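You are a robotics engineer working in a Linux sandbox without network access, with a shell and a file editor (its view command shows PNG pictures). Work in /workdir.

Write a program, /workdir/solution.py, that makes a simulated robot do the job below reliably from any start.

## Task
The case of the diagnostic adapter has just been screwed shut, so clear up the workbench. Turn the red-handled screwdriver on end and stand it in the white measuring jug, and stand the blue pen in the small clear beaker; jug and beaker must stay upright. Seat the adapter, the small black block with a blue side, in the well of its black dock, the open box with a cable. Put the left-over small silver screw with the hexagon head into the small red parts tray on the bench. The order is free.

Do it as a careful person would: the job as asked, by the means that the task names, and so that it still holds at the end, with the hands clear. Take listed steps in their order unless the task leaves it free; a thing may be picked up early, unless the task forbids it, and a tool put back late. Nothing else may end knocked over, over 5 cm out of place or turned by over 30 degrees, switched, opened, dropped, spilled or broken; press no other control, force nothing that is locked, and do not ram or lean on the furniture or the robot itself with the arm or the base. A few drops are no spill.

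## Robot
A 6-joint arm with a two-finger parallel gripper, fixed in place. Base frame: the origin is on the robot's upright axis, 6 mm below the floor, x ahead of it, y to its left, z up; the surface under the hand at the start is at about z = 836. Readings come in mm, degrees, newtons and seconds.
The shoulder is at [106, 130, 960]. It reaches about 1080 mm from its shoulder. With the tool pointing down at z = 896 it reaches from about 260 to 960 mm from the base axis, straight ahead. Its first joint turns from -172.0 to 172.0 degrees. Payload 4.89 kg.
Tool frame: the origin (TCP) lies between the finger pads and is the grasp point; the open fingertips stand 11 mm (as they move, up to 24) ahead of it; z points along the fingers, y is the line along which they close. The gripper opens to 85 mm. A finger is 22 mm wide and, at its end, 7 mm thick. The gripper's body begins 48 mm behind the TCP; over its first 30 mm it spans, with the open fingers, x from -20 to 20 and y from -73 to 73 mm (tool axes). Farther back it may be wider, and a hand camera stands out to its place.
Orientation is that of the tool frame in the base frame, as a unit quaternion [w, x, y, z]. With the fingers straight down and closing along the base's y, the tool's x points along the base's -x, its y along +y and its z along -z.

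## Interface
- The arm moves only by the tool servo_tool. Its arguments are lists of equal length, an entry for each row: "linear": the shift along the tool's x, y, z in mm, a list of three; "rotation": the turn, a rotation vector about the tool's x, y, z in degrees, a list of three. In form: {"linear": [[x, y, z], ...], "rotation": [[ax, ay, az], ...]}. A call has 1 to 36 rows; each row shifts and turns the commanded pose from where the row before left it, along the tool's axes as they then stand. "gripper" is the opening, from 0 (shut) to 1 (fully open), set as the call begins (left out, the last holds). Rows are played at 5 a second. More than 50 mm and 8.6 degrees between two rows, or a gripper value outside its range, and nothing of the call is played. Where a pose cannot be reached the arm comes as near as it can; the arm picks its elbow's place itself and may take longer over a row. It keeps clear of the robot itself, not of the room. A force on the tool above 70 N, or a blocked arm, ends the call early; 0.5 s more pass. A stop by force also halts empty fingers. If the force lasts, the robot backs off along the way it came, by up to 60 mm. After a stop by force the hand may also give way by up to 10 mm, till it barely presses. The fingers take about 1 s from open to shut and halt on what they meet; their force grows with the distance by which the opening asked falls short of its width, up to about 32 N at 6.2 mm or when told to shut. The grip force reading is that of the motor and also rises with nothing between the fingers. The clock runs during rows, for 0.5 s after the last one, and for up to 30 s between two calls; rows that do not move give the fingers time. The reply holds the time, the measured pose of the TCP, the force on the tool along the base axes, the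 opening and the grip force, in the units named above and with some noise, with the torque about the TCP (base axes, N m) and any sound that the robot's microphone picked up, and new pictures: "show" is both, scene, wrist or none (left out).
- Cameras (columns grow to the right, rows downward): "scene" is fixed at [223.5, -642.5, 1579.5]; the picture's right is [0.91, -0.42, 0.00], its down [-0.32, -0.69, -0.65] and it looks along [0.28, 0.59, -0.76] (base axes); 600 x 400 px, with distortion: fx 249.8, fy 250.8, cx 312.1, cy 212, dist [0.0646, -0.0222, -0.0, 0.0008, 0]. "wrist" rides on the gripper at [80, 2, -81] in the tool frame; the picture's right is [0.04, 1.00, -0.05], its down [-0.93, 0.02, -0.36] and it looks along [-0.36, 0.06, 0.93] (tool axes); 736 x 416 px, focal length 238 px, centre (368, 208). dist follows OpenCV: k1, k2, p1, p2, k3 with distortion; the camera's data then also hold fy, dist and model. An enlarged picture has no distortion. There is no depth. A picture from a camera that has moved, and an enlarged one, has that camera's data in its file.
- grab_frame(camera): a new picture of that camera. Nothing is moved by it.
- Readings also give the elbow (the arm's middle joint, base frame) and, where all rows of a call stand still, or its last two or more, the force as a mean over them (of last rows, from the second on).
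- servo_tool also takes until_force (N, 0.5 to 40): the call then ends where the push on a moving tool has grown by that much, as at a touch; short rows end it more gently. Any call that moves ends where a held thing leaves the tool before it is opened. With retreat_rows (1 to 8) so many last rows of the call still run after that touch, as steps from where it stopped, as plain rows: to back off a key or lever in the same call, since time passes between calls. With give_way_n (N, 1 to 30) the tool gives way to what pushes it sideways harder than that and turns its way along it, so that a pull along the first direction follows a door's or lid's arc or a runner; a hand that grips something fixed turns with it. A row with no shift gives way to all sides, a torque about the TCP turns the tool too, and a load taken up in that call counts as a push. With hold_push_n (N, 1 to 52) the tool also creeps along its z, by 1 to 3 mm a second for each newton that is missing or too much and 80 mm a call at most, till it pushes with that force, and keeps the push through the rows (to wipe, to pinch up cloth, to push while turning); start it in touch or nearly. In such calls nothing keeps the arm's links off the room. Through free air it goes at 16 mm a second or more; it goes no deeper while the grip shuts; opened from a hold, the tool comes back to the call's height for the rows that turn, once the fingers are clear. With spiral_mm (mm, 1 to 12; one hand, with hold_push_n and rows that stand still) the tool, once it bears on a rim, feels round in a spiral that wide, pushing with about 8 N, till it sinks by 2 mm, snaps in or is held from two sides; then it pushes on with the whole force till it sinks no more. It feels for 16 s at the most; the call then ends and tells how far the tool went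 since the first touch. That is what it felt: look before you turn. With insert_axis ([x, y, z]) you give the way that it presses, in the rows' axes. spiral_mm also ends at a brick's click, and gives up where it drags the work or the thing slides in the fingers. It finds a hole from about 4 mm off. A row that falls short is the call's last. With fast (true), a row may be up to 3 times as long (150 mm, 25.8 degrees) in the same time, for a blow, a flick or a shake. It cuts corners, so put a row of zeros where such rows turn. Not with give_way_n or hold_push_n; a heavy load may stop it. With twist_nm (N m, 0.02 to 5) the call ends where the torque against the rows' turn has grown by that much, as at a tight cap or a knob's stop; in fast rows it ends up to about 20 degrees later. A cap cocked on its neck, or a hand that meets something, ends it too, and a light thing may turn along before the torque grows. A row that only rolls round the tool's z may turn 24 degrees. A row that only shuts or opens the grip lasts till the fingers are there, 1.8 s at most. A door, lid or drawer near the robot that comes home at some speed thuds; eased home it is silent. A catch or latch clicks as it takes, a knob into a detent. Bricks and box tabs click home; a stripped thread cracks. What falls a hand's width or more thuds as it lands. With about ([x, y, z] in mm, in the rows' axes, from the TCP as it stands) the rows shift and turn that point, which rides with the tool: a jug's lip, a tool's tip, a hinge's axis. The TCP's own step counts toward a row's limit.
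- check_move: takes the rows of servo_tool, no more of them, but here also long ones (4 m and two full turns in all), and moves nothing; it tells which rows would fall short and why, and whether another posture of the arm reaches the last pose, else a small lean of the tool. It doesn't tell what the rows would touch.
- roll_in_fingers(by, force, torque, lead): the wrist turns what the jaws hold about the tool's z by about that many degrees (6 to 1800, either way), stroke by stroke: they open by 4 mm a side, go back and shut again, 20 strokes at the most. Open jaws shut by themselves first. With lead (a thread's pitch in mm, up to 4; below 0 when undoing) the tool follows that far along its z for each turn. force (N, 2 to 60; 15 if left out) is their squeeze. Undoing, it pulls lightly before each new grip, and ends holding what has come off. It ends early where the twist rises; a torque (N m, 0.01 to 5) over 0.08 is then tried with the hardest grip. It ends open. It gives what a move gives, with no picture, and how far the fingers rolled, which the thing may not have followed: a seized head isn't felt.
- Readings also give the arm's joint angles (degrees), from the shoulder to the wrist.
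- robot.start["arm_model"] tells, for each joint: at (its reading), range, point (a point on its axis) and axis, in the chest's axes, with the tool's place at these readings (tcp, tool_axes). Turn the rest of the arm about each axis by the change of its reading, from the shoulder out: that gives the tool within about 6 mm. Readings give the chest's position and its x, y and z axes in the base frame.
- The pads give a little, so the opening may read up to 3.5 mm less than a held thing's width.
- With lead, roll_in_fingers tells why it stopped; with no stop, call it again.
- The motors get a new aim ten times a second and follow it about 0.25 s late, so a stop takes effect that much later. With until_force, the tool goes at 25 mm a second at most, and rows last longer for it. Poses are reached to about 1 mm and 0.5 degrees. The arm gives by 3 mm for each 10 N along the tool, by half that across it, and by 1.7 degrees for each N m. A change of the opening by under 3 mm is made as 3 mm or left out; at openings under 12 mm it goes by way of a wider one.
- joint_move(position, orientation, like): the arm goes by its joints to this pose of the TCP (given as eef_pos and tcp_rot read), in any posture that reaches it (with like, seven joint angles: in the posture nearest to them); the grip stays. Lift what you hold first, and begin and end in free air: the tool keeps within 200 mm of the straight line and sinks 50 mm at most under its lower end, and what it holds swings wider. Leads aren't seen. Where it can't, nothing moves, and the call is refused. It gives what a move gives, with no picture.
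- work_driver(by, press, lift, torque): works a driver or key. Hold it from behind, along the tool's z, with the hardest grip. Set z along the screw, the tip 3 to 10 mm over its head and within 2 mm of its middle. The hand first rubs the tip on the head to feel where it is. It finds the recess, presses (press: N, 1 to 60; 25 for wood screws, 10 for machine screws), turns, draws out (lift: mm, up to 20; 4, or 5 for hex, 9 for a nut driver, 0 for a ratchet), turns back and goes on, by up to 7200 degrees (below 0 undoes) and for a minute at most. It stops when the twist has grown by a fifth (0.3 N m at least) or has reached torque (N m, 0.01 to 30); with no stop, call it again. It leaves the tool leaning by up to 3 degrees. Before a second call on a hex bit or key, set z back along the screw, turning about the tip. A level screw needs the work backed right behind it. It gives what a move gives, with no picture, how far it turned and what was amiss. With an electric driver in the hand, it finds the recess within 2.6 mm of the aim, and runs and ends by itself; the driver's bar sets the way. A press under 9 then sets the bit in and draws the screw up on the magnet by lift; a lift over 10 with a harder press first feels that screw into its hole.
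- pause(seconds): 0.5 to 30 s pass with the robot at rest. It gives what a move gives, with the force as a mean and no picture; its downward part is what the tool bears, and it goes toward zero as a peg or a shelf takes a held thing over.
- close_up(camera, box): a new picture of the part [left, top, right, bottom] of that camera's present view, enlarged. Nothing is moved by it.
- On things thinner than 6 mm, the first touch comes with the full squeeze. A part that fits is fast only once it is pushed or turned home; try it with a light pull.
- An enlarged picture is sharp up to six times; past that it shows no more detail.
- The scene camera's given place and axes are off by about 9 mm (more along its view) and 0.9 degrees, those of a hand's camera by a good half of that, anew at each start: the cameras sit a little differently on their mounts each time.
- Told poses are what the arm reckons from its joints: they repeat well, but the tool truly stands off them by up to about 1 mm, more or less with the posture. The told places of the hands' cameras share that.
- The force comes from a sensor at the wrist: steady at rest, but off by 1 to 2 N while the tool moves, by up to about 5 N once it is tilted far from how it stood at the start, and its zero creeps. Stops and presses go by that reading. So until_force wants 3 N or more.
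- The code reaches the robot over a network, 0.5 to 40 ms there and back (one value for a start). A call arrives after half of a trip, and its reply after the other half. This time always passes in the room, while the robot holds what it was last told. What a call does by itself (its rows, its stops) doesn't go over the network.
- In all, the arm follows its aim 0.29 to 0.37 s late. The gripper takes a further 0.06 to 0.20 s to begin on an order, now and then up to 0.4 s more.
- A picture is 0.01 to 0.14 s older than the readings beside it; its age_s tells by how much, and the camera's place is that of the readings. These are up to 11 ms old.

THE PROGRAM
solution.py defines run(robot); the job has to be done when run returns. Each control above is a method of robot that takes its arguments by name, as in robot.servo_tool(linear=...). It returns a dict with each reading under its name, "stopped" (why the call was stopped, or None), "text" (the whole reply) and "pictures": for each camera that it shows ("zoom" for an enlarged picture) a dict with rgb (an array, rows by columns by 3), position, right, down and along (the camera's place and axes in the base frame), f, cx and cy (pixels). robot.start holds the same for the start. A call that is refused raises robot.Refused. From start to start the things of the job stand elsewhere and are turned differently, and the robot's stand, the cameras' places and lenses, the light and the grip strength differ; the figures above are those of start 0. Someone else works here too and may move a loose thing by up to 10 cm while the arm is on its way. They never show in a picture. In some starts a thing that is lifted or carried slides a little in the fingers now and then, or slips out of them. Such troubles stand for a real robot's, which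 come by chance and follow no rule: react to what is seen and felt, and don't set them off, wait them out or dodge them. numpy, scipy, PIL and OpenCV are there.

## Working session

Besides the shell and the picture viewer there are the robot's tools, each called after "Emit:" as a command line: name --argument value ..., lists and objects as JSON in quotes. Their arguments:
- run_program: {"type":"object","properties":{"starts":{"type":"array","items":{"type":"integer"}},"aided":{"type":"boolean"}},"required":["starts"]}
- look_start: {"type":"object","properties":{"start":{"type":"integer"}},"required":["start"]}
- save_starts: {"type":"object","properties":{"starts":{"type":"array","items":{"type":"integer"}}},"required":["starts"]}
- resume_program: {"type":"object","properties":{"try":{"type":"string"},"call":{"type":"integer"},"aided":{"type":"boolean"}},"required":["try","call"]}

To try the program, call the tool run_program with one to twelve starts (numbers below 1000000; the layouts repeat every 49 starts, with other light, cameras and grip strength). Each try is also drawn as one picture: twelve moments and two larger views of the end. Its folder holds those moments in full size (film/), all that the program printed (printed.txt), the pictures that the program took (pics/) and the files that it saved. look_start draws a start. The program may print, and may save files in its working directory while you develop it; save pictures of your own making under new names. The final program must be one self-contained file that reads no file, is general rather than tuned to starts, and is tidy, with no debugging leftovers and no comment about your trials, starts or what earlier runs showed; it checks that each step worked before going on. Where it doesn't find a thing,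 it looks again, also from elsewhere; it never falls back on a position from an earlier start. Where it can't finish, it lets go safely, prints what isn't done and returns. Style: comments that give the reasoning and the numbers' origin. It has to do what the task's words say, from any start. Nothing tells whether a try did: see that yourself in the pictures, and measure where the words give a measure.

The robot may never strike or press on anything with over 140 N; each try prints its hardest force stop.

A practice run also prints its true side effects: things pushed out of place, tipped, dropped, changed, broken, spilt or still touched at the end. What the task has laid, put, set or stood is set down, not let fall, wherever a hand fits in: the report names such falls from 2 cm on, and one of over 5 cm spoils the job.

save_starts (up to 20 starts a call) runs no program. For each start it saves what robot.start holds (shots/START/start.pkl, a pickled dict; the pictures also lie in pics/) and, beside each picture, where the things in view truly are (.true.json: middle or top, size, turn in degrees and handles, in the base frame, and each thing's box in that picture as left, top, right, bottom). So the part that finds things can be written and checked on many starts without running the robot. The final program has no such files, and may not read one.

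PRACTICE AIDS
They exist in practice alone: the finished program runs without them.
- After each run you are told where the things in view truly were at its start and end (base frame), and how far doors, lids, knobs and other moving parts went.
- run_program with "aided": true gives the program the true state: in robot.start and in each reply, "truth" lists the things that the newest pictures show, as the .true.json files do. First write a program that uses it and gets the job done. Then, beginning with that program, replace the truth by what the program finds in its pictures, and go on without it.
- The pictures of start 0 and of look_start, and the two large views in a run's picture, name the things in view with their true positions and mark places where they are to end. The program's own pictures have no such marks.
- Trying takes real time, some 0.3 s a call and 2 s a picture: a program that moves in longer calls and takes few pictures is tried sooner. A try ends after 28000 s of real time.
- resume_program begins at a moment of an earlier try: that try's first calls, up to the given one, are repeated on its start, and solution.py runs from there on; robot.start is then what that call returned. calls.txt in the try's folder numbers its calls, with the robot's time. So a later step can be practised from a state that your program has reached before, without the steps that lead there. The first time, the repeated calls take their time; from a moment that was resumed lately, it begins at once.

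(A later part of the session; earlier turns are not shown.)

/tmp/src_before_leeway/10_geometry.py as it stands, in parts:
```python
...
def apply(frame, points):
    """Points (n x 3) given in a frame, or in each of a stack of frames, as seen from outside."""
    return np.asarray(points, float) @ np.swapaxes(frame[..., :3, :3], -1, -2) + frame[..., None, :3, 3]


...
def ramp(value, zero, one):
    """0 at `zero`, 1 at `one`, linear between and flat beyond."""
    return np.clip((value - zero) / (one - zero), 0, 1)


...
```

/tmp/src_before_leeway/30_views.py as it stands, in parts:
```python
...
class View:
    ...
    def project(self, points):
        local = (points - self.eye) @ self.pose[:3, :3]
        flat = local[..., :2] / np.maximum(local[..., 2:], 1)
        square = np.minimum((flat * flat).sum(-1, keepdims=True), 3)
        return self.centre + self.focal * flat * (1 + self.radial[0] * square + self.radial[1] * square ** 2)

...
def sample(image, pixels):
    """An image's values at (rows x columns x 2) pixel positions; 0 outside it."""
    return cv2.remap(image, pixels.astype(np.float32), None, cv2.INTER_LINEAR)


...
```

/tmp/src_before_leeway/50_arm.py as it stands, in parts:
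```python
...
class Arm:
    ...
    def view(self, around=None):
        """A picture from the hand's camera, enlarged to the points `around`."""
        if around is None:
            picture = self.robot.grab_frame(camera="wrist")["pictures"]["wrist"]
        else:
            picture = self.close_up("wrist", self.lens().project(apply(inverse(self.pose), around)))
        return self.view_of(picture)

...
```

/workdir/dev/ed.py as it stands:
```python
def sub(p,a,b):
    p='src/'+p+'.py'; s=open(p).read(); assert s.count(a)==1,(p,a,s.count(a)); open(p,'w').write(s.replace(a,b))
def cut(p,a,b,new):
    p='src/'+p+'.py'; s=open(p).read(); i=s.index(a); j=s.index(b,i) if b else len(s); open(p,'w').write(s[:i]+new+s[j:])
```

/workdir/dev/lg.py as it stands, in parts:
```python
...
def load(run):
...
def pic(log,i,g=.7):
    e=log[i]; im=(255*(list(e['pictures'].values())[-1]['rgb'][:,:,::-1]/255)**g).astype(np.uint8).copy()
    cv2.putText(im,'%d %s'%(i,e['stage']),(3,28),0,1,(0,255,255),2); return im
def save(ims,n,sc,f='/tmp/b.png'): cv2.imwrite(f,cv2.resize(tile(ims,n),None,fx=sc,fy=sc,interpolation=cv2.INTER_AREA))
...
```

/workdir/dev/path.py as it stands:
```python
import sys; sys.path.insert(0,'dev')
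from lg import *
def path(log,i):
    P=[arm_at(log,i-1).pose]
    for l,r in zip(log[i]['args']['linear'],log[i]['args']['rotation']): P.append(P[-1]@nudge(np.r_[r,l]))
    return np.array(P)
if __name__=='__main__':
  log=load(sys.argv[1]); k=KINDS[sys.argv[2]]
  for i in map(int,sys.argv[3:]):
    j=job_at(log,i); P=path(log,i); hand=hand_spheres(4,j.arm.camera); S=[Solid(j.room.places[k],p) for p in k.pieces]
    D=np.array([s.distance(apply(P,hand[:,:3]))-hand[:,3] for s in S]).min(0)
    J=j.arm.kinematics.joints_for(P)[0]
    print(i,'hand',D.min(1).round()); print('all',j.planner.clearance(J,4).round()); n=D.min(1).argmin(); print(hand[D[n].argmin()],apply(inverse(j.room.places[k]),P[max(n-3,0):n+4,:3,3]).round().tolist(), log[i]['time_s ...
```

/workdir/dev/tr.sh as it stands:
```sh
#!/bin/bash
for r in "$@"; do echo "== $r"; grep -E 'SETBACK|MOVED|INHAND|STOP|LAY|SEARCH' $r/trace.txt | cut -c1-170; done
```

Emit:
run_program --starts '[196,197,198,200,201,202,203,205,206,207,210,220]' --aided true

```text
start 196: the program ran to its end; ended at 249 s after 124 calls; force stops 0; side effects: none; picture: runs/028_start196/film.png
truly, at the start (base frame, mm): screwdriver middle [552.0, -18.0, 848.0], turned -142.0 degrees; measuring jug middle [287.0, -256.0, 899.0], turned 45.0 degrees; pen middle [720.0, 38.0, 840.0], turned -44.0 degrees; beaker middle [638.0, -574.0, 874.0], turned -108.0 degrees; diagnostic adapter middle [650.0, -110.0, 861.0], turned 45.0 degrees; adapter dock well top [973.0, -108.0, 845.0], turned -174.0 degrees; adapter dock middle [973.0, -108.0, 852.0], turned -174.0 degrees; eight millimetre bolt middle [503.0, -152.0, 842.0], turned -166.0 degrees; parts tray middle [811.0, 313.0, 851.0], turned -81.0 degrees
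truly, at the end (base frame, mm): screwdriver middle [289.0, -241.0, 929.0], turned 8.0 degrees; measuring jug middle [287.0, -256.0, 899.0], turned 45.0 degrees; pen middle [646.0, -587.0, 902.0], turned 124.0 degrees; beaker middle [638.0, -573.0, 874.0], turned -108.0 degrees; diagnostic adapter middle [975.0, -108.0, 871.0], turned 5.0 degrees; adapter dock well top [973.0, -108.0, 845.0], turned -174.0 degrees; adapter dock middle [973.0, -108.0, 852.0], turned -174.0 degrees; eight millimetre bolt middle [811.0, 311.0, 846.0], turned -171.0 degrees; parts tray middle [811.0, 313.0, 851.0], turned -81.0 degrees
truly, parts that move: computer power key slides from 0 (shut) to 4 (open) mm: -0 at the start, -0 to -0 on the way, -0 at the end; sanitiser pump slides from 0 (shut) to 13 (open) mm: -0 at the start, -0 to -0 on the way, -0 at the end; remote power key slides from 0 (shut) to 4 (open) mm: -0 at the start, -0 to -0 on the way, -0 at the end; workbench drawer lock turns from 0 (shut) to 90 (open) degrees: 90 at the start, 90 to 90 on the way, 90 at the end; workbench right drawer slides from 0 (shut) to 440 (open) mm: 0 at the start, 0 to 0 on the way, 0 at the end; workbench left drawer slides from 0 (shut) to 440 (open) mm: 0 at the start, 0 to 0 on the way, 0 at the end
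All four things are seen to be in their places.

start 197: the program ran to its end; ended at 245 s after 121 calls; force stops 0; side effects: none; picture: runs/028_start197/film.png
truly, at the start (base frame, mm): screwdriver middle [458.0, -41.0, 832.0], turned -45.0 degrees; measuring jug middle [475.0, -540.0, 883.0], turned 16.0 degrees; pen middle [602.0, 114.0, 825.0], turned -117.0 degrees; beaker middle [890.0, -401.0, 858.0], turned -85.0 degrees; diagnostic adapter middle [699.0, 267.0, 845.0], turned -33.0 degrees; adapter dock well top [989.0, 169.0, 829.0], turned -101.0 degrees; adapter dock middle [989.0, 169.0, 836.0], turned -101.0 degrees; eight millimetre bolt middle [448.0, -196.0, 826.0], turned 13.0 degrees; parts tray middle [477.0, 364.0, 835.0], turned 64.0 degrees
truly, at the end (base frame, mm): screwdriver middle [501.0, -542.0, 914.0], turned 118.0 degrees; measuring jug middle [475.0, -538.0, 883.0], turned 16.0 degrees; pen middle [901.0, -412.0, 886.0], turned 137.0 degrees; beaker middle [890.0, -401.0, 858.0], turned -85.0 degrees; diagnostic adapter middle [989.0, 168.0, 855.0], turned -101.0 degrees; adapter dock middle [989.0, 169.0, 836.0], turned -101.0 degrees; eight millimetre bolt middle [478.0, 363.0, 830.0], turned -26.0 degrees; parts tray middle [477.0, 364.0, 835.0], turned 64.0 degrees
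truly, parts that move: computer power key slides from 0 (shut) to 4 (open) mm: -0 at the start, -0 to -0 on the way, -0 at the end; sanitiser pump slides from 0 (shut) to 13 (open) mm: -0 at the start, -0 to -0 on the way, -0 at the end; remote power key slides from 0 (shut) to 4 (open) mm: -0 at the start, -0 to -0 on the way, -0 at the end; workbench left drawer slides from 0 (shut) to 440 (open) mm: 0 at the start, 0 to 0 on the way, 0 at the end; workbench drawer lock turns from 0 (shut) to 90 (open) degrees: 90 at the start, 90 to 90 on the way, 90 at the end; workbench right drawer slides from 0 (shut) to 440 (open) mm: 0 at the start, 0 to 0 on the way, 0 at the end; workbench right door turns from 0 (shut) to 105 (open) degrees: 0 at the start, 0 to 0 on the way, 0 at the end; workbench left door turns from 0 (shut) to 105 (open) degrees: 0 at the start, 0 to 0 on the way, 0 at the end
All four things are seen to be in their places.

start 198: the program ran to its end; ended at 236 s after 124 calls; force stops 0; side effects: none; picture: runs/028_start198/film.png
truly, at the start (base frame, mm): screwdriver middle [516.0, -204.0, 845.0], turned 51.0 degrees; measuring jug middle [268.0, -434.0, 895.0], turned -27.0 degrees; pen middle [567.0, -247.0, 837.0], turned 51.0 degrees; beaker middle [660.0, -860.0, 870.0], turned 129.0 degrees; diagnostic adapter middle [697.0, -139.0, 858.0], turned -42.0 degrees; adapter dock well top [923.0, -156.0, 842.0], turned 135.0 degrees; adapter dock middle [923.0, -156.0, 849.0], turned 135.0 degrees; eight millimetre bolt middle [321.0, -269.0, 839.0], turned 126.0 degrees; parts tray middle [787.0, -19.0, 848.0], turned 57.0 degrees; computer power key middle [311.0, -709.0, 992.0], slid to -0.0 (shut 0.0,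 open 4.0); small computer middle [386.0, -787.0, 993.0], turned -136.0 degrees; car key middle [395.0, -634.0, 840.0], turned -56.0 degrees; socket middle [206.0, -780.0, 852.0], turned -136.0 degrees
truly, at the end (base frame, mm): screwdriver middle [297.0, -438.0, 926.0], turned -151.0 degrees; measuring jug middle [269.0, -434.0, 895.0], turned -27.0 degrees; pen middle [645.0, -863.0, 900.0], turned 16.0 degrees; beaker middle [660.0, -860.0, 870.0], turned 129.0 degrees; diagnostic adapter middle [923.0, -155.0, 868.0], turned 135.0 degrees; adapter dock well top [923.0, -156.0, 842.0], turned 135.0 degrees; adapter dock middle [923.0, -156.0, 849.0], turned 135.0 degrees; eight millimetre bolt middle [787.0, -19.0, 843.0], turned 146.0 degrees; parts tray middle [788.0, -19.0, 848.0], turned 57.0 degrees; computer power key middle [311.0, -709.0, 992.0], slid to -0.0 (shut 0.0, open 4.0); small computer middle [386.0, -787.0, 993.0], turned -136.0 degrees; car key middle [395.0, -634.0, 840.0], turned -56.0 degrees; socket middle [206.0, -780.0, 852.0], turned -136.0 degrees
truly, parts that move: computer power key slides from 0 (shut) to 4 (open) mm: -0 at the start, -0 to -0 on the way, -0 at the end; sanitiser pump slides from 0 (shut) to 13 (open) mm: -0 at the start, -0 to -0 on the way, -0 at the end; remote power key slides from 0 (shut) to 4 (open) mm: -0 at the start, -0 to -0 on the way, -0 at the end; workbench right drawer slides from 0 (shut) to 440 (open) mm: 0 at the start, 0 to 0 on the way, 0 at the end; workbench right door turns from 0 (shut) to 105 (open) degrees: 0 at the start, 0 to 0 on the way, 0 at the end
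All four things are seen to be in their places.

start 200: the program ran to its end; ended at 294 s after 146 calls; force stops 0; side effects: none; picture: runs/028_start200/film.png
truly, at the start (base frame, mm): screwdriver middle [602.0, -110.0, 834.0], turned -78.0 degrees; measuring jug middle [324.0, -287.0, 885.0], turned 63.0 degrees; pen middle [517.0, -239.0, 827.0], turned 64.0 degrees; beaker middle [606.0, -641.0, 860.0], turned 42.0 degrees; diagnostic adapter middle [874.0, -312.0, 847.0], turned 46.0 degrees; adapter dock well top [799.0, -24.0, 831.0], turned 36.0 degrees; adapter dock middle [799.0, -24.0, 838.0], turned 36.0 degrees; eight millimetre bolt middle [430.0, -120.0, 828.0], turned 163.0 degrees; parts tray middle [735.0, 150.0, 837.0], turned -130.0 degrees
truly, at the end (base frame, mm): screwdriver middle [322.0, -267.0, 915.0], turned 4.0 degrees; measuring jug middle [325.0, -287.0, 885.0], turned 63.0 degrees; pen middle [611.0, -656.0, 888.0], turned 109.0 degrees; beaker middle [606.0, -642.0, 860.0], turned 42.0 degrees; diagnostic adapter middle [798.0, -24.0, 857.0], turned -144.0 degrees; adapter dock well top [799.0, -24.0, 831.0], turned 36.0 degrees; adapter dock middle [799.0, -24.0, 838.0], turned 36.0 degrees; eight millimetre bolt middle [735.0, 149.0, 832.0], turned -40.0 degrees; parts tray middle [735.0, 150.0, 837.0], turned -130.0 degrees
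truly, parts that move: computer power key slides from 0 (shut) to 4 (open) mm: -0 at the start, -0 to -0 on the way, -0 at the end; sanitiser pump slides from 0 (shut) to 13 (open) mm: -0 at the start, -0 to -0 on the way, -0 at the end; workbench left drawer slides from 0 (shut) to 440 (open) mm: 0 at the start, 0 to 0 on the way, 0 at the end; remote power key slides from 0 (shut) to 4 (open) mm: -0 at the start, -0 to -0 on the way, -0 at the end; workbench drawer lock turns from 0 (shut) to 90 (open) degrees: 90 at the start, 90 to 90 on the way, 90 at the end; workbench right drawer slides from 0 (shut) to 440 (open) mm: 0 at the start, 0 to 0 on the way, 0 at the end; workbench left door turns from 0 (shut) to 105 (open) degrees: 0 at the start, 0 to 0 on the way, 0 at the end
Setback: the fingers missed the screw.
All four things are seen to be in their places.

start 201: the program ran to its end; ended at 289 s after 146 calls; force stops 0; side effects: none; picture: runs/028_start201/film.png
truly, at the start (base frame, mm): screwdriver middle [588.0, -130.0, 837.0], turned -84.0 degrees; measuring jug middle [411.0, -312.0, 887.0], turned 64.0 degrees; pen middle [745.0, -47.0, 829.0], turned 26.0 degrees; beaker middle [866.0, -476.0, 862.0], turned 21.0 degrees; diagnostic adapter middle [986.0, -169.0, 850.0], turned -36.0 degrees; adapter dock well top [985.0, 52.0, 834.0], turned 142.0 degrees; adapter dock middle [985.0, 52.0, 841.0], turned 142.0 degrees; eight millimetre bolt middle [417.0, -82.0, 831.0], turned -85.0 degrees; parts tray middle [538.0, 394.0, 840.0], turned 21.0 degrees
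truly, at the end (base frame, mm): screwdriver middle [427.0, -285.0, 918.0], turned -124.0 degrees; measuring jug middle [411.0, -312.0, 887.0], turned 64.0 degrees; pen middle [879.0, -484.0, 891.0], turned 147.0 degrees; beaker middle [866.0, -477.0, 862.0], turned 21.0 degrees; diagnostic adapter middle [986.0, 51.0, 860.0], turned -38.0 degrees; adapter dock well top [985.0, 52.0, 834.0], turned 142.0 degrees; adapter dock middle [985.0, 52.0, 841.0], turned 142.0 degrees; eight millimetre bolt middle [541.0, 394.0, 835.0], turned 111.0 degrees; parts tray middle [538.0, 394.0, 840.0], turned 21.0 degrees
truly, parts that move: computer power key slides from 0 (shut) to 4 (open) mm: -0 at the start, -0 to -0 on the way, -0 at the end; sanitiser pump slides from 0 (shut) to 13 (open) mm: -0 at the start, -0 to -0 on the way, -0 at the end; remote power key slides from 0 (shut) to 4 (open) mm: -0 at the start, -0 to -0 on the way, -0 at the end; workbench left drawer slides from 0 (shut) to 440 (open) mm: 0 at the start, 0 to 0 on the way, 0 at the end; workbench right drawer slides from 0 (shut) to 440 (open) mm: 0 at the start, 0 to 0 on the way, 0 at the end
Setback: the screwdriver slipped out of the fingers.
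All four things are seen to be in their places.

start 202: the program ran to its end; ended at 232 s after 121 calls; force stops 0; side effects: none; picture: runs/028_start202/film.png
truly, at the start (base frame, mm): screwdriver middle [630.0, -210.0, 850.0], turned -130.0 degrees; measuring jug middle [421.0, -347.0, 901.0], turned -128.0 degrees; pen middle [757.0, -20.0, 843.0], turned -80.0 degrees; beaker middle [597.0, -782.0, 876.0], turned -137.0 degrees; diagnostic adapter middle [826.0, -266.0, 863.0], turned -166.0 degrees; adapter dock well top [1031.0, -255.0, 848.0], turned 0.0 degrees; adapter dock middle [1031.0, -255.0, 854.0], turned 0.0 degrees; eight millimetre bolt middle [580.0, -194.0, 845.0], turned 48.0 degrees; parts tray middle [851.0, 203.0, 853.0], turned -150.0 degrees; sanitiser pump middle [722.0, -535.0, 1023.0], slid to -0.0 (shut 0.0, open 13.0); report sheet middle [570.0, -461.0, 839.0], its own corners [[389.0, -483.0, 839.0], [531.0, -639.0, 839.0], [750.0, -439.0, 839.0], [609.0, -283.0, 839.0]], 100% lying open; car key middle [392.0, -582.0, 846.0], turned -57.0 degrees; sanitiser bottle middle [730.0, -544.0, 916.0], turned -137.0 degrees
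truly, at the end (base frame, mm): screwdriver middle [415.0, -357.0, 932.0], turned -142.0 degrees; measuring jug middle [419.0, -349.0, 901.0], turned -127.0 degrees; pen middle [592.0, -797.0, 904.0], turned 73.0 degrees; beaker middle [597.0, -782.0, 876.0], turned -137.0 degrees; diagnostic adapter middle [1031.0, -256.0, 873.0], turned 180.0 degrees; adapter dock well top [1031.0, -255.0, 848.0], turned 0.0 degrees; adapter dock middle [1031.0, -255.0, 854.0], turned 0.0 degrees; eight millimetre bolt middle [852.0, 202.0, 849.0], turned 121.0 degrees; parts tray middle [851.0, 203.0, 853.0], turned -150.0 degrees; sanitiser pump middle [722.0, -535.0, 1023.0], slid to -0.0 (shut 0.0, open 13.0); report sheet middle [570.0, -461.0, 839.0], its own corners [[389.0, -483.0, 839.0], [531.0, -639.0, 839.0], [750.0, -439.0, 839.0], [609.0, -283.0, 839.0]], 100% lying open; car key middle [392.0, -582.0, 846.0], turned -57.0 degrees; sanitiser bottle middle [730.0, -544.0, 916.0], turned -137.0 degrees
truly, parts that move: sanitiser pump slides from 0 (shut) to 13 (open) mm: -0 at the start, -0 to -0 on the way, -0 at the end; computer power key slides from 0 (shut) to 4 (open) mm: -0 at the start, -0 to -0 on the way, -0 at the end; remote power key slides from 0 (shut) to 4 (open) mm: -0 at the start, -0 to -0 on the way, -0 at the end; workbench left drawer slides from 0 (shut) to 440 (open) mm: 0 at the start, 0 to 0 on the way, 0 at the end; workbench right drawer slides from 0 (shut) to 440 (open) mm: 0 at the start, 0 to 0 on the way, 0 at the end; workbench drawer lock turns from 0 (shut) to 90 (open) degrees: 90 at the start, 90 to 90 on the way, 90 at the end
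All four things are seen to be in their places.

start 203: the program did not end by itself; ended at 178 s after 95 calls; force stops 0; side effects: pen is still touched; picture: runs/028_start203/film.png
truly, at the start (base frame, mm): screwdriver middle [353.0, 174.0, 851.0], turned 104.0 degrees; measuring jug middle [384.0, -262.0, 902.0], turned 82.0 degrees; pen middle [516.0, 157.0, 844.0], turned 48.0 degrees; beaker middle [882.0, -444.0, 877.0], turned -159.0 degrees; diagnostic adapter middle [748.0, 151.0, 864.0], turned -124.0 degrees; adapter dock well top [630.0, 292.0, 849.0], turned -26.0 degrees; adapter dock middle [630.0, 292.0, 855.0], turned -26.0 degrees; eight millimetre bolt middle [328.0, -51.0, 845.0], turned 53.0 degrees; parts tray middle [364.0, 457.0, 854.0], turned 78.0 degrees
truly, at the end (base frame, mm): screwdriver middle [353.0, 174.0, 851.0], turned 104.0 degrees; measuring jug middle [384.0, -262.0, 902.0], turned 82.0 degrees; pen middle [898.0, -467.0, 1004.0], turned 129.0 degrees; beaker middle [882.0, -444.0, 877.0], turned -159.0 degrees; diagnostic adapter middle [629.0, 292.0, 874.0], turned 154.0 degrees; adapter dock well top [630.0, 292.0, 849.0], turned -26.0 degrees; adapter dock middle [630.0, 292.0, 855.0], turned -26.0 degrees; eight millimetre bolt middle [363.0, 457.0, 849.0], turned 168.0 degrees; parts tray middle [364.0, 457.0, 854.0], turned 78.0 degrees; computer lead middle [900.0, -532.0, 1170.0]; small computer middle [725.0, -489.0, 999.0], turned -90.0 degrees; car key middle [621.0, -376.0, 847.0], turned -10.0 degrees; sanitiser pump middle [814.0, -104.0, 1024.0], slid to -0.0 (shut 0.0, open 13.0); sanitiser bottle middle [825.0, -104.0, 917.0], turned -90.0 degrees; report sheet middle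 [655.0, -164.0, 840.0], its own corners [[548.0, -310.0, 839.0], [758.0, -314.0, 840.0], [763.0, -17.0, 840.0], [553.0, -13.0, 840.0]], 100% lying open
truly, parts that move: computer power key slides from 0 (shut) to 4 (open) mm: -0 at the start, -0 to -0 on the way, -0 at the end; sanitiser pump slides from 0 (shut) to 13 (open) mm: -0 at the start, -0 to -0 on the way, -0 at the end; remote power key slides from 0 (shut) to 4 (open) mm: -0 at the start, -0 to -0 on the way, -0 at the end; workbench drawer lock turns from 0 (shut) to 90 (open) degrees: 90 at the start, 90 to 90 on the way, 90 at the end; workbench left drawer slides from 0 (shut) to 440 (open) mm: 0 at the start, 0 to 0 on the way, 0 at the end
Setback: the adapter seems to have been moved.

start 205: the program ran to its end; ended at 323 s after 166 calls; force stops 0; side effects: none; picture: runs/028_start205/film.png
truly, at the start (base frame, mm): screwdriver middle [569.0, 3.0, 834.0], turned 73.0 degrees; measuring jug middle [255.0, -282.0, 884.0], turned 59.0 degrees; pen middle [608.0, -98.0, 826.0], turned -149.0 degrees; beaker middle [747.0, -533.0, 859.0], turned -33.0 degrees; diagnostic adapter middle [697.0, -177.0, 847.0], turned 131.0 degrees; adapter dock well top [952.0, -242.0, 831.0], turned 54.0 degrees; adapter dock middle [952.0, -242.0, 838.0], turned 54.0 degrees; eight millimetre bolt middle [384.0, -138.0, 828.0], turned 34.0 degrees; parts tray middle [813.0, 148.0, 837.0], turned -15.0 degrees
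truly, at the end (base frame, mm): screwdriver middle [254.0, -264.0, 915.0], turned -5.0 degrees; measuring jug middle [255.0, -282.0, 884.0], turned 59.0 degrees; pen middle [761.0, -539.0, 887.0], turned 160.0 degrees; beaker middle [747.0, -533.0, 859.0], turned -33.0 degrees; diagnostic adapter middle [951.0, -237.0, 857.0], turned 54.0 degrees; adapter dock well top [952.0, -242.0, 831.0], turned 54.0 degrees; adapter dock middle [952.0, -242.0, 838.0], turned 54.0 degrees; eight millimetre bolt middle [811.0, 143.0, 832.0], turned -106.0 degrees; parts tray middle [813.0, 148.0, 837.0], turned -15.0 degrees
truly, parts that move: computer power key slides from 0 (shut) to 4 (open) mm: -0 at the start, -0 to -0 on the way, -0 at the end; sanitiser pump slides from 0 (shut) to 13 (open) mm: -0 at the start, -0 to -0 on the way, -0 at the end; remote power key slides from 0 (shut) to 4 (open) mm: -0 at the start, -0 to -0 on the way, -0 at the end
Setback: the adapter did not go into the dock.
All four things are seen to be in their places.

start 206: the program ran to its end; ended at 419 s after 214 calls; force stops 0; side effects: none; picture: runs/028_start206/film.png
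truly, at the start (base frame, mm): screwdriver middle [602.0, -38.0, 839.0], turned 119.0 degrees; measuring jug middle [325.0, -382.0, 890.0], turned 21.0 degrees; pen middle [807.0, -65.0, 832.0], turned -34.0 degrees; beaker middle [640.0, -704.0, 865.0], turned -154.0 degrees; diagnostic adapter middle [739.0, -268.0, 852.0], turned -26.0 degrees; adapter dock well top [916.0, -148.0, 837.0], turned 54.0 degrees; adapter dock middle [916.0, -148.0, 843.0], turned 54.0 degrees; eight millimetre bolt middle [701.0, -181.0, 834.0], turned 38.0 degrees; parts tray middle [838.0, 155.0, 842.0], turned 42.0 degrees; computer power key middle [376.0, -669.0, 987.0], slid to -0.0 (shut 0.0, open 4.0); sanitiser pump middle [779.0, -514.0, 1012.0], slid to -0.0 (shut 0.0, open 13.0); report sheet middle [621.0, -453.0, 828.0], its own corners [[443.0, -490.0, 827.0], [597.0, -633.0, 828.0], [799.0, -415.0, 828.0], [645.0, -272.0, 828.0]], 100% lying open
truly, at the end (base frame, mm): screwdriver middle [354.0, -367.0, 921.0], turned -149.0 degrees; measuring jug middle [326.0, -382.0, 890.0], turned 20.0 degrees; pen middle [757.0, -693.0, 832.0], turned 68.0 degrees; beaker middle [637.0, -705.0, 865.0], turned -154.0 degrees; diagnostic adapter middle [916.0, -148.0, 862.0], turned 54.0 degrees; adapter dock well top [916.0, -148.0, 837.0], turned 54.0 degrees; adapter dock middle [916.0, -148.0, 843.0], turned 54.0 degrees; eight millimetre bolt middle [839.0, 153.0, 838.0], turned -48.0 degrees; parts tray middle [838.0, 155.0, 842.0], turned 42.0 degrees; computer power key middle [376.0, -669.0, 987.0], slid to -0.0 (shut 0.0, open 4.0); sanitiser pump middle [779.0, -514.0, 1012.0], slid to -0.0 (shut 0.0, open 13.0); report sheet middle [621.0, -453.0, 828.0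], its own corners [[443.0, -490.0, 827.0], [597.0, -633.0, 828.0], [799.0, -415.0, 828.0], [645.0, -272.0, 828.0]], 100% lying open
truly, parts that move: computer power key slides from 0 (shut) to 4 (open) mm: -0 at the start, -0 to -0 on the way, -0 at the end; sanitiser pump slides from 0 (shut) to 13 (open) mm: -0 at the start, -0 to -0 on the way, -0 at the end; remote power key slides from 0 (shut) to 4 (open) mm: -0 at the start, -0 to -0 on the way, -0 at the end; workbench right drawer slides from 0 (shut) to 440 (open) mm: 0 at the start, 0 to 0 on the way, 0 at the end; workbench drawer lock turns from 0 (shut) to 90 (open) degrees: 90 at the start, 90 to 90 on the way, 90 at the end; workbench left drawer slides from 0 (shut) to 440 (open) mm: 0 at the start, 0 to 0 on the way, 0 at the end
Setback: the screw slipped out of the fingers.
Setback: the pen slipped out of the fingers.
Setback: the hand cannot get at the pen.
Setback: the hand cannot get at the pen.
Setback: the hand cannot get at the pen.
Setback: the hand cannot get at the pen.
Setback: the hand cannot get at the pen.
Setback: the hand cannot get at the pen.
Setback: the hand cannot get at the pen.
Setback: the hand cannot get at the pen.
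Setback: the hand cannot get at the pen.
Setback: the hand cannot get at the pen.
Setback: the hand cannot get at the pen.
Setback: the hand cannot get at the pen.
Setback: the hand cannot get at the pen.
Setback: the hand cannot get at the pen.
Not done: the pen is not in the beaker.

start 207: the program ran to its end; ended at 705 s after 374 calls; force stops 0; side effects: none; picture: runs/028_start207/film.png
truly, at the start (base frame, mm): screwdriver middle [636.0, -39.0, 847.0], turned 129.0 degrees; measuring jug middle [305.0, -400.0, 898.0], turned -81.0 degrees; pen middle [810.0, -24.0, 840.0], turned 46.0 degrees; beaker middle [693.0, -648.0, 873.0], turned 76.0 degrees; diagnostic adapter middle [853.0, -303.0, 860.0], turned 26.0 degrees; adapter dock well top [968.0, -82.0, 845.0], turned 111.0 degrees; adapter dock middle [968.0, -82.0, 851.0], turned 111.0 degrees; eight millimetre bolt middle [583.0, -133.0, 842.0], turned -90.0 degrees; parts tray middle [801.0, 177.0, 850.0], turned -114.0 degrees
truly, at the end (base frame, mm): screwdriver middle [315.0, -417.0, 929.0], turned -155.0 degrees; measuring jug middle [302.0, -402.0, 898.0], turned -82.0 degrees; pen middle [702.0, -661.0, 901.0], turned 123.0 degrees; beaker middle [693.0, -648.0, 873.0], turned 76.0 degrees; diagnostic adapter middle [968.0, -82.0, 870.0], turned 111.0 degrees; adapter dock well top [968.0, -82.0, 845.0], turned 111.0 degrees; adapter dock middle [968.0, -82.0, 851.0], turned 111.0 degrees; parts tray middle [801.0, 177.0, 850.0], turned -114.0 degrees
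truly, parts that move: computer power key slides from 0 (shut) to 4 (open) mm: -0 at the start, -0 to -0 on the way, -0 at the end; sanitiser pump slides from 0 (shut) to 13 (open) mm: -0 at the start, -0 to -0 on the way, -0 at the end; remote power key slides from 0 (shut) to 4 (open) mm: -0 at the start, -0 to -0 on the way, -0 at the end
Setback: the adapter slipped out of the fingers.
Setback: the fingers missed the adapter.
Setback: the fingers missed the adapter.
Setback: the fingers missed the adapter.
Setback: the fingers missed the adapter.
Setback: the fingers missed the screw.
Setback: the fingers missed the adapter.
Setback: the adapter lay on its side.
Setback: the adapter lay on its side.
Setback: the adapter slipped out of the fingers.
Setback: the adapter slipped out of the fingers.
All four things are seen to be in their places.

start 210: the program ran to its end; ended at 284 s after 140 calls; force stops 0; side effects: none; picture: runs/028_start210/film.png
truly, at the start (base frame, mm): screwdriver middle [626.0, -87.0, 847.0], turned 23.0 degrees; measuring jug middle [303.0, -324.0, 898.0], turned -147.0 degrees; pen middle [727.0, -159.0, 840.0], turned 52.0 degrees; beaker middle [800.0, -548.0, 873.0], turned 23.0 degrees; diagnostic adapter middle [786.0, -227.0, 860.0], turned 36.0 degrees; adapter dock well top [775.0, -7.0, 844.0], turned 135.0 degrees; adapter dock middle [775.0, -7.0, 851.0], turned 135.0 degrees; eight millimetre bolt middle [442.0, -324.0, 841.0], turned 154.0 degrees; parts tray middle [725.0, 217.0, 850.0], turned 47.0 degrees; computer power key middle [342.0, -594.0, 994.0], slid to -0.0 (shut 0.0, open 4.0)
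truly, at the end (base frame, mm): screwdriver middle [292.0, -331.0, 928.0], turned -146.0 degrees; measuring jug middle [299.0, -326.0, 898.0], turned -147.0 degrees; pen middle [807.0, -562.0, 901.0], turned 115.0 degrees; beaker middle [800.0, -548.0, 873.0], turned 23.0 degrees; diagnostic adapter middle [778.0, -8.0, 870.0], turned 135.0 degrees; adapter dock well top [775.0, -7.0, 844.0], turned 135.0 degrees; adapter dock middle [775.0, -7.0, 851.0], turned 135.0 degrees; eight millimetre bolt middle [725.0, 217.0, 845.0], turned 137.0 degrees; parts tray middle [725.0, 217.0, 850.0], turned 47.0 degrees; computer power key middle [342.0, -594.0, 994.0], slid to -0.0 (shut 0.0, open 4.0)
truly, parts that move: computer power key slides from 0 (shut) to 4 (open) mm: -0 at the start, -0 to -0 on the way, -0 at the end; sanitiser pump slides from 0 (shut) to 13 (open) mm: -0 at the start, -0 to -0 on the way, -0 at the end; remote power key slides from 0 (shut) to 4 (open) mm: -0 at the start, -0 to -0 on the way, -0 at the end
Setback: the adapter seems to have been moved.
All four things are seen to be in their places.

start 220: the program ran to its end; ended at 264 s after 125 calls; force stops 0; side effects: none; picture: runs/028_start220/film.png
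truly, at the start (base frame, mm): screwdriver middle [470.0, -305.0, 837.0], turned 64.0 degrees; measuring jug middle [234.0, -476.0, 887.0], turned 64.0 degrees; pen middle [690.0, -305.0, 829.0], turned 99.0 degrees; beaker middle [617.0, -742.0, 862.0], turned 81.0 degrees; diagnostic adapter middle [927.0, -425.0, 850.0], turned -27.0 degrees; adapter dock well top [813.0, -122.0, 834.0], turned 61.0 degrees; adapter dock middle [813.0, -122.0, 841.0], turned 61.0 degrees; eight millimetre bolt middle [248.0, -345.0, 831.0], turned -167.0 degrees; parts tray middle [801.0, 145.0, 840.0], turned 175.0 degrees
truly, at the end (base frame, mm): screwdriver middle [255.0, -452.0, 918.0], turned -156.0 degrees; measuring jug middle [234.0, -476.0, 887.0], turned 63.0 degrees; pen middle [617.0, -758.0, 890.0], turned 93.0 degrees; beaker middle [617.0, -743.0, 862.0], turned 81.0 degrees; diagnostic adapter middle [813.0, -125.0, 860.0], turned 61.0 degrees; adapter dock well top [813.0, -122.0, 834.0], turned 61.0 degrees; adapter dock middle [813.0, -122.0, 841.0], turned 61.0 degrees; eight millimetre bolt middle [802.0, 144.0, 835.0], turned 85.0 degrees; parts tray middle [801.0, 145.0, 840.0], turned 175.0 degrees
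truly, parts that move: computer power key slides from 0 (shut) to 4 (open) mm: -0 at the start, -0 to -0 on the way, -0 at the end; sanitiser pump slides from 0 (shut) to 13 (open) mm: -0 at the start, -0 to -0 on the way, -0 at the end; remote power key slides from 0 (shut) to 4 (open) mm: -0 at the start, -0 to -0 on the way, -0 at the end
All four things are seen to be in their places.
```

```bash
cd /workdir; ls -la runs/028_start203 runs/028_start202 | head -30; cat runs/028_start203/printed.txt | tail -20; tail -8 runs/028_start203/calls.txt; ls runs/028_start203/pics | tail -4; free -g | head -2; dev/tr.sh runs/028_start20[057] | cut -c1-150
```

```text
runs/028_start202:
total 17648
drwxr-xr-x   4 agent agent     4096 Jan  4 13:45 .
drwxr-xr-x 111 agent agent     4096 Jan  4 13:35 ..
-rw-r--r--   1 agent agent     2559 Jan  1  1970 calls.txt
drwxr-xr-x   2 agent agent     4096 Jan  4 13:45 film
-rw-r--r--   1 agent agent  1654800 Jan  1  1970 film.png
-rw-r--r--   1 agent agent 16280620 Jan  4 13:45 log.pkl
drwxr-xr-x   2 agent agent     4096 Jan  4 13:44 pics
-rw-r--r--   1 agent agent       48 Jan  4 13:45 printed.txt
-rw-r--r--   1 agent agent    96124 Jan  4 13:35 solution.py
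-rw-r--r--   1 agent agent     4563 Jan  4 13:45 trace.txt

runs/028_start203:
total 1640
drwxr-xr-x   4 agent agent    4096 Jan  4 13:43 .
drwxr-xr-x 111 agent agent    4096 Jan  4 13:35 ..
-rw-r--r--   1 agent agent    1975 Jan  1  1970 calls.txt
drwxr-xr-x   2 agent agent    4096 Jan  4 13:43 film
-rw-r--r--   1 agent agent 1554391 Jan  1  1970 film.png
drwxr-xr-x   2 agent agent    4096 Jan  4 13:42 pics
-rw-r--r--   1 agent agent      47 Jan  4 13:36 printed.txt
-rw-r--r--   1 agent agent   96124 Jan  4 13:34 solution.py
Setback: the adapter seems to have been moved.
88 165.1 s servo_tool
89 167.2 s servo_tool
90 167.2 s grab_frame
91 167.3 s close_up
92 168.9 s servo_tool
93 173.6 s servo_tool
94 177.9 s servo_tool
95 177.9 s close_up
113_zoom.json
113_zoom.png
118_zoom.json
118_zoom.png
               total        used        free      shared  buff/cache   available
Mem:               3           0           3           0           0           3
== runs/028_start200
 55 107.2    MOVED eight millimetre bolt [430.0, -120.0, 828.0] -> [428.0, -51.0, 828.0] 161.0 0
 59 114.8   SETBACK the fingers missed the screw
 78 155.0    INHAND off [ 0.6  0.  -3.5  0.6] gap 12.4
108 218.8    INHAND off [-3.  -0.7  1.2 -2.2] gap 8.7
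== runs/028_start205
 48  88.9   SETBACK the adapter did not go into the dock
 49  90.3 SET_DOWN ADAPTER LAY
 82 152.2    MOVED diagnostic adapter [951.0, -242.0, 857.0] -> [951.0, -237.0, 857.0] 54.0 0
101 190.7    INHAND off [ 4.  -0.7  1.   0.4] gap 12.5
152 291.0    INHAND off [ 3.2 -1.  -0.9 -0.2] gap None
== runs/028_start207
 33  65.7    STOP: stopped in row 32: the held thing left the tool; the commanded pose is now the measured one
 33  65.7    INHAND off [  3.9 -47.1 -87.   46.4] gap 3.1
 33  65.7   SETBACK the adapter slipped out of the fingers
 62 110.1   SETBACK the fingers missed the adapter
 88 147.9   SETBACK the fingers missed the adapter
118 190.6   SETBACK the fingers missed the adapter
144 238.0   SETBACK the fingers missed the adapter
152 252.6    MOVED eight millimetre bolt [583.0, -133.0, 842.0] -> [581.0, -125.0, 842.0] -89.0 0
153 255.4    MOVED eight millimetre bolt [581.0, -125.0, 842.0] -> [560.0, -57.0, 842.0] -86.0 0
157 263.7   SETBACK the fingers missed the screw
223 404.0    INHAND off [  2.5   0.  -13.1   7.1] gap 23.9
225 406.9    INHAND off [ 2.2  0.4  1.  -6. ] gap 23.9
228 414.8    MOVED measuring jug [305.0, -400.0, 898.0] -> [303.0, -402.0, 898.0] -82.0 0
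265 479.0   SETBACK the fingers missed the adapter
291 522.6    INHAND off [-0.2  0.9  2.7 85.8] gap 51.7
291 522.6 SET_DOWN ADAPTER LAY
311 571.9    INHAND off [ 1.3  1.8 -3.  90. ] gap 80.4
311 571.9 SET_DOWN ADAPTER LAY
312 578.0    INHAND off [  0.6   1.4  -1.2 -87.9] gap 80.4
331 615.2    STOP: stopped in row 5: the held thing left the tool; the commanded pose is now the measured one
331 615.2    INHAND off [  6.   -0.4 -45.   -0.3] gap 28.3
331 615.2   SETBACK the adapter slipped out of the fingers
347 648.4    STOP: stopped in row 10: the held thing left the tool; the commanded pose is now the measured one
347 648.4    INHAND off [  26.4    2.5 -107.2   -8. ] gap 16.0
347 648.4   SETBACK the adapter slipped out of the fingers
```

```bash
cd /workdir && grep -n "tones\b" src/*.py dev/*.py | cut -c1-110 | grep -v "^dev/t[0-9]" | head -30; python - <<'EOF'
import sys; sys.path.insert(0,'dev')
from ed import sub,cut
sub('30_views','''        self.tones = {"red": red, "blue": ramp(self.warmth, 0.0, -0.5), "plain": plain, "dark": dark,
                      "gold": ramp(self.warmth, 0.3, 0.6) * ramp(self.lightness, -0.7, -0.2),
                      "steel": ramp(self.warmth, 0.7, -0.1),
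                      "black": ramp(self.lightness, -0.4, -0.9) * dark,
                      "pale": plain * ramp(self.lightness, -0.35, 0.05),
                      "milky": ramp(self.warmth, 0.85, 0.35) * ramp(self.lightness, -0.35, 0.05),
                      "tan": (1 - plain) * ramp(self.lightness - self.redness, 0.35, 0.7),
                      "wood": ramp(abs(self.redness), 0.32, 0.2) * (1 - np.maximum(plain, dark))}
''','''        tones = {"red": red, "blue": ramp(self.warmth, 0.0, -0.5), "plain": plain, "dark": dark,
                 "gold": ramp(self.warmth, 0.3, 0.6) * ramp(self.lightness, -0.7, -0.2),
                 "steel": ramp(self.warmth, 0.7, -0.1),
                 "black": ramp(self.lightness, -0.4, -0.9) * dark,
                 "pale": plain * ramp(self.lightness, -0.35, 0.05),
                 "white": plain * ramp(self.lightness, -0.35, 1.2),
                 "milky": ramp(self.warmth, 0.85, 0.35) * ramp(self.lightness, -0.35, 0.05),
                 "tan": (1 - plain) * ramp(self.lightness - self.redness, 0.35, 0.7),
                 "wood": ramp(abs(self.redness), 0.32, 0.2) * (1 - np.maximum(plain, dark))}
        # A byte for each pixel is fine enough, and takes a quarter of the memory.
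        self.tones = {tone: (255 * values).round().astype(np.uint8) for tone, values in tones.items()}
''')
sub('30_views','''    def tone_at(self, tone, points):
        """A tone at (rows x columns x 3) points, and whether they are in sight."""
        pixels = self.project(points)
        return sample(self.tones[tone], pixels), sample(self.open, pixels) > 0.99
''','''    def tone(self, name, pixels):
        return sample(self.tones[name], pixels) / np.float32(255)

    def tone_at(self, name, points):
        """A tone at (rows x columns x 3) points, and whether they are in sight."""
        pixels = self.project(points)
        return self.tone(name, pixels), sample(self.open, pixels) > 0.99
''')
sub('40_things','sample(view.tones[tone], pixels[shown])','view.tone(tone, pixels[shown])')
sub('40_things','sample(view.tones["plain"] * ramp(view.lightness, -0.35, 1.2), view.project(spurs))','view.tone("white", view.project(spurs))')
sub('40_things','(sample(view.tones["pale"] - view.tones["blue"], pixels) > 0.5)','(view.tone("pale", pixels) - view.tone("blue", pixels) > 0.5)')
sub('80_job','covered * view.tones["wood"] * ramp','covered * view.tones["wood"] / 255 * ramp')
sub('40_things','''    scores = after.tone_at(tone, apply(ends, marks))[0] @ shape
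''','''    scores = np.concatenate([after.tone_at(tone, apply(batch, marks))[0] @ shape for batch in np.array_split(ends, 50)])
''')
EOF
python dev/mem.py runs/028_start202; sed -n '/TAKE PEN/,/cannot get/p' runs/028_start206/trace.txt | cut -c1-130; python dev/lg.py runs/028_start206 2 0.7 116 122
```

```text
src/30_views.py:46:        return sample(self.tones[tone], pixels), sample(self.open, pixels) > 0.99
src/30_views.py:87:        self.tones = {"red": red, "blue": ramp(self.warmth, 0.0, -0.5), "plain": plain, "da
src/40_things.py:107:    sight, the pixels to a mm there, the tones met, and how many points there are in all.
src/40_things.py:119:            yield view, rim[shown], normals[shown], scale[shown], sample(view.tones[tone]
src/40_things.py:128:    for *_, tones, count in crossings(kind, place, views, np.array([-4, -3, -2, 3, 4.5]))
src/40_things.py:129:        inside, outside = tones[:, :3].max(1), tones[:, 3:].min(1)
src/40_things.py:131:        share += len(tones) / count
src/40_things.py:147:        for view, rim, normals, scale, tones, _ in crossings(kind, place, views, offsets)
src/40_things.py:149:            sums = np.cumsum(np.pad(tones, ((0, 0), (1, 0))), 1)
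src/40_things.py:228:        white += (shown * sample(view.tones["plain"] * ramp(view.lightness, -0.35, 1.2), 
src/40_things.py:304:    letters = (lightness > (case + 2 * white) / 3) & (sample(view.tones["pale"] - view.to
src/80_job.py:139:        bare = (covered * view.tones["wood"] * ramp(view.warmth, 0.65, 0.85)).sum() / (cover
dev/home.py:23:    for m,t in(('old',v.tones['wood']),('new',v.tones['wood']*ramp(v.warmth,0.7,0.9))):
dev/home.py:25:    if home is JUG and bare(P,v.tones['wood'])>.1: ims+=[pic(log,1,1),cv2.cvtColor((np.clip(v.w
dev/inhand.py:12:            cs,_=cv2.findContours((v.tones[k.parts[0][0]]>.5).astype(np.uint8),cv2.RETR_LIST,
dev/loc.py:21:            print(r,i,k.name,m.round(1),a.round(1)); t=cv2.cvtColor((v.tones['dark']*255).astype
dev/show.py:6:    t=cv2.cvtColor((v.tones[tone or k.parts[0][0]]*255).astype(np.uint8),cv2.COLOR_GRAY2BGR); t[
dev/vess.py:7:    return (covered*view.tones["wood"]*ramp(view.warmth,.65,.85)).sum()/(covered.sum()+300),cove
base 117
All four things are seen to be in their places.
{'find_bench': [123, 2.6], 'calibrate': [93, 1.1], 'find': [136, 11.699999999999994], 'viewpoint': [73, 1.8000000000000005], 'route': [37, 0.7000000000000001], 'choose_grasp': [26, 3.8], 'seen_at_home': [45, 0.0], 'slid_in_hand': [42, 0.2], 'find_standing': [40, 0.0]}
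rss 286
 85 153.8 TAKE PEN
 85 153.8   route 1 [ -12   30   94  143   97 -159] room 31 0.0s
 88 163.3   find pen 1.02 (1.5,-0.1|-0)
 91 173.4   feel [-0.2  0.7  3.8] F [-0.2, -0.3, 1.1]
 93 176.7   gap 0 -> 8.8
 94 176.7   along -2.0
 96 178.6 SET_DOWN PEN
 96 178.6   route 2 [-52  51  54 148 119  27] room 23 0.1s
 98 190.9    STOP: stopped in row 25: the held thing left the tool; the commanded pose is now the measured one
 98 190.9    INHAND off [ 197.3  -96.9 -107.    18.4] gap 0.0
 98 190.9    MOVED beaker [640.0, -704.0, 865.0] -> [637.0, -705.0, 865.0] -154.0 0
 98 190.9   SETBACK the pen slipped out of the fingers
 98 190.9   route 1 [-53  41  52 116 103  20] room 93 0.0s
100 192.9   route 1 [ -56   51   27   88   94 -156] room 45 0.0s
102 198.8   athome 0.00
102 198.8   done? pen False 0.98
102 198.8   route 2 [-66  26  88 152  74 -59] room 30 0.1s
104 203.9   athome 0.00
104 203.9   done? pen False 0.98
104 203.9   route 2 [ -56   50   32   91   94 -156] room 48 0.1s
106 208.8   find beaker 0.78 (0.6,2.0)
106 208.8   route 1 [-37  28  70 121 121 -57] room 94 0.0s
108 212.5   find pen 0.98 (3.1,1.3|0)
108 212.5   route 1 [-63  48  38 103  70 -40] room 38 0.0s
110 215.6   find pen 1.02 (2.6,1.0|0)
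110 215.6   SETBACK the hand cannot get at the pen
```

View /tmp/b.png

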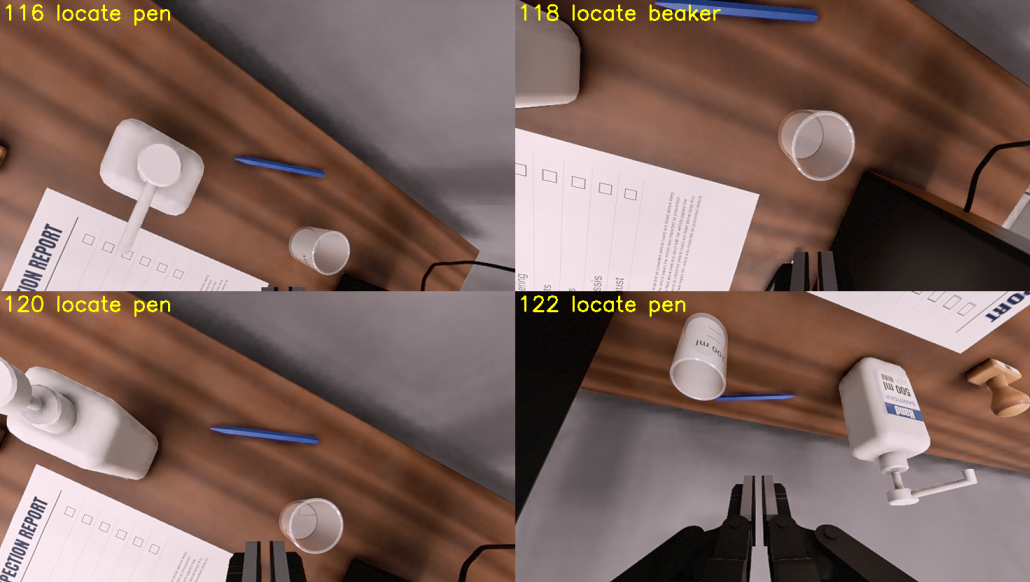

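```bash
cd /workdir && sed -n '/slipped/,/ 62 110/p' runs/028_start207/trace.txt | grep -v route | head -30 | cut -c1-130; grep -E "gap 0|grasp w" runs/028_start207/trace.txt | head -9; cat dev/fallfeas.py; python - <<'EOF'
import sys; sys.path.insert(0,'dev')
from lg import *
log=load('runs/028_start207')
for i in (50,64,90,120,146,267): t=log[i]['T']['diagnostic adapter']; print(i,t['centre'],t['yaw'],t['tilt'],t.get('size'))
print(log[-1]['T']['eight millimetre bolt']['centre'])
save([pic(log,i) for i in range(40,62) if log[i]['pictures']][-6:],3,0.55)
EOF
```

```text
 33  65.7   SETBACK the adapter slipped out of the fingers
 37  72.7   label [nan nan] [nan nan]
 37  72.7   done? adapter False 0.85
 39  74.9   label [nan nan] [nan nan]
 39  74.9   done? adapter False 0.88
 45  82.1   find dock 0.85 (1.7,-1.5|0)
 47  84.8   find adapter 0.92 (0.4,-2.6|-4)
 49  87.3   find adapter 0.95 (0.6,-2.5|-3)
 53  95.1   grasp w 46 x 4 tilt 16 1.9s
 53  95.1 TAKE ADAPTER
 55 100.0   find adapter 0.91 (-1.6,0.5|2)
 58 104.8   feel [-0.  -0.1 -0.1] F [0.5, -0.1, 0.9]
 60 105.9   find adapter 0.97 (0.3,-1.2|-0)
 61 108.6   gap 0 -> 52.5
 62 110.1   gap 60 -> 60.5
331 615.2   SETBACK the adapter slipped out of the fingers
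333 621.1   find dock 0.87 (1.5,-1.6|0)
335 624.2   find adapter 0.94 (-0.7,-0.5|0)
337 628.5   find adapter 0.99 (-0.7,-0.6|1)
337 628.5   grasp w 46 x 6 tilt 24 0.5s
337 628.5 TAKE ADAPTER
339 633.7   find adapter 0.99 (-0.2,-1.0|1)
342 639.3   feel [0.5 0.1 0. ] F [-1.6, 1.2, 0.9]
344 640.5   find adapter 1.00 (0.0,-0.2|1)
345 643.9   gap 0 -> 46.0
346 645.8 SET_DOWN ADAPTER
347 648.4    STOP: stopped in row 10: the held thing left the tool; the commanded pose is now the measured one
347 648.4    INHAND off [  26.4    2.5 -107.2   -8. ] gap 16.0
347 648.4   SETBACK the adapter slipped out of the fingers
349 653.8   find dock 0.87 (1.7,-1.3|0)
 23  44.8   grasp w 46 x -6 tilt 24 0.4s
 31  57.0   gap 0 -> 46.0
 53  95.1   grasp w 46 x 4 tilt 16 1.9s
 61 108.6   gap 0 -> 52.5
 79 132.3   grasp w 46 x 4 tilt 16 1.5s
 87 146.5   gap 0 -> 52.7
109 176.0   grasp w 46 x 4 tilt 16 2.0s
117 189.1   gap 0 -> 52.5
135 217.7   grasp w 46 x 4 tilt 16 1.7s
import sys; sys.path.insert(0,'dev')
from lg import *
from path import path
import os
def cases():
    out=[]; seen=set()
    for r in sorted(glob.glob('runs/01[0-9]*')+glob.glob('runs/02*'))[::-1]:
        s=int(r.split('start')[1])%49
        if s in seen or not os.path.exists(r+'/log.pkl'): continue
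        log=load(r); seen.add(s); got=set()
        for i,e in enumerate(log):
            b=e.get('belief')
            if b and b['load'] and e['call']=='servo_tool' and e['stage'].startswith('set_down') and b['load'][0] not in got:
                got.add(b['load'][0]); P=[path(log,i)]
                k=i+1
                while log[k]['call']=='servo_tool' and 'until_force' not in log[k]['args']: P.append(path(log,k)); k+=1
                out.append((s,b['load'][0],np.concatenate(P)@b['load'][1],[log[0]|{'belief':b},{**e,'pictures':{}}]))
    return out
if not os.path.exists('/tmp/ff.pkl'): pickle.dump(cases(),open('/tmp/ff.pkl','wb'))
C=pickle.load(open('/tmp/ff.pkl','rb')); rng=np.random.default_rng(0); R={}; X={}
for s,n,P,log in C:
    j=job_at(log,1); k=KINDS[n]; c=next(c for c in CHORES if c.thing is k); B=inverse(j.room.bench)
    X.setdefault(n,[]).append(int((B@P)[:,0,3].min()-min((B@P)[[0,-1],0,3])))
    for _ in range(12):
        for _ in range(50):
            p=P[rng.integers(len(P))][:2,3]+rng.normal(0,40,2); Q=shift(*p,j.room.height+k.rest)@turn('z',rng.uniform(0,360))
            pts=apply(Q,np.vstack([k.points,k.points*.5,[[0,0,0]]]))
            if all(sd.distance(pts).min()>0 for sd in j.room.solids([k])) and (B@Q)[0,3]>0: break
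        m=-np.inf; reach=False
        for op in {g.opening for g in c.grasps}:
            W=Q@np.array([g.tool for g in c.grasps if g.opening==op]); st=np.array([W,shift(z=LIFT)@W])
            m=max(m,j.planner.merits(st,op,ignore=[k],floor=0).max()); reach|=j.arm.kinematics.joints_for(st)[1].all(0).any()
        near=min((Solid(pl,pc).distance(pts).min(),o.name[-4:]) for o,pl in j.room.places.items() if o is not k for pc in o.hollow or o.pieces)
        R.setdefault(n,[]).append((np.isfinite(m),s,(B@Q)[:2,3].round().astype(int).tolist(),'%s%.0f'%near[::-1] if reach else 'REACH'))
for n,L in R.items(): print(n,len(L),'%.3f'%np.mean([l[0] for l in L]),'detour',sorted(X[n])[:8],[l[1:] for l in L if not l[0]][:22])
50 [990.0, -189.0, 863.0] 149.0 82 [80.0, 46.0, 50.0]
64 [991.0, -188.0, 863.0] 148.0 83 [80.0, 46.0, 50.0]
90 [990.0, -189.0, 863.0] 149.0 82 [80.0, 46.0, 50.0]
120 [993.0, -187.0, 864.0] 147.0 83 [80.0, 46.0, 50.0]
146 [992.0, -188.0, 863.0] 148.0 83 [80.0, 46.0, 50.0]
267 [994.0, -187.0, 863.0] 148.0 86 [80.0, 46.0, 50.0]
[801.0, 177.0, 846.0]
```

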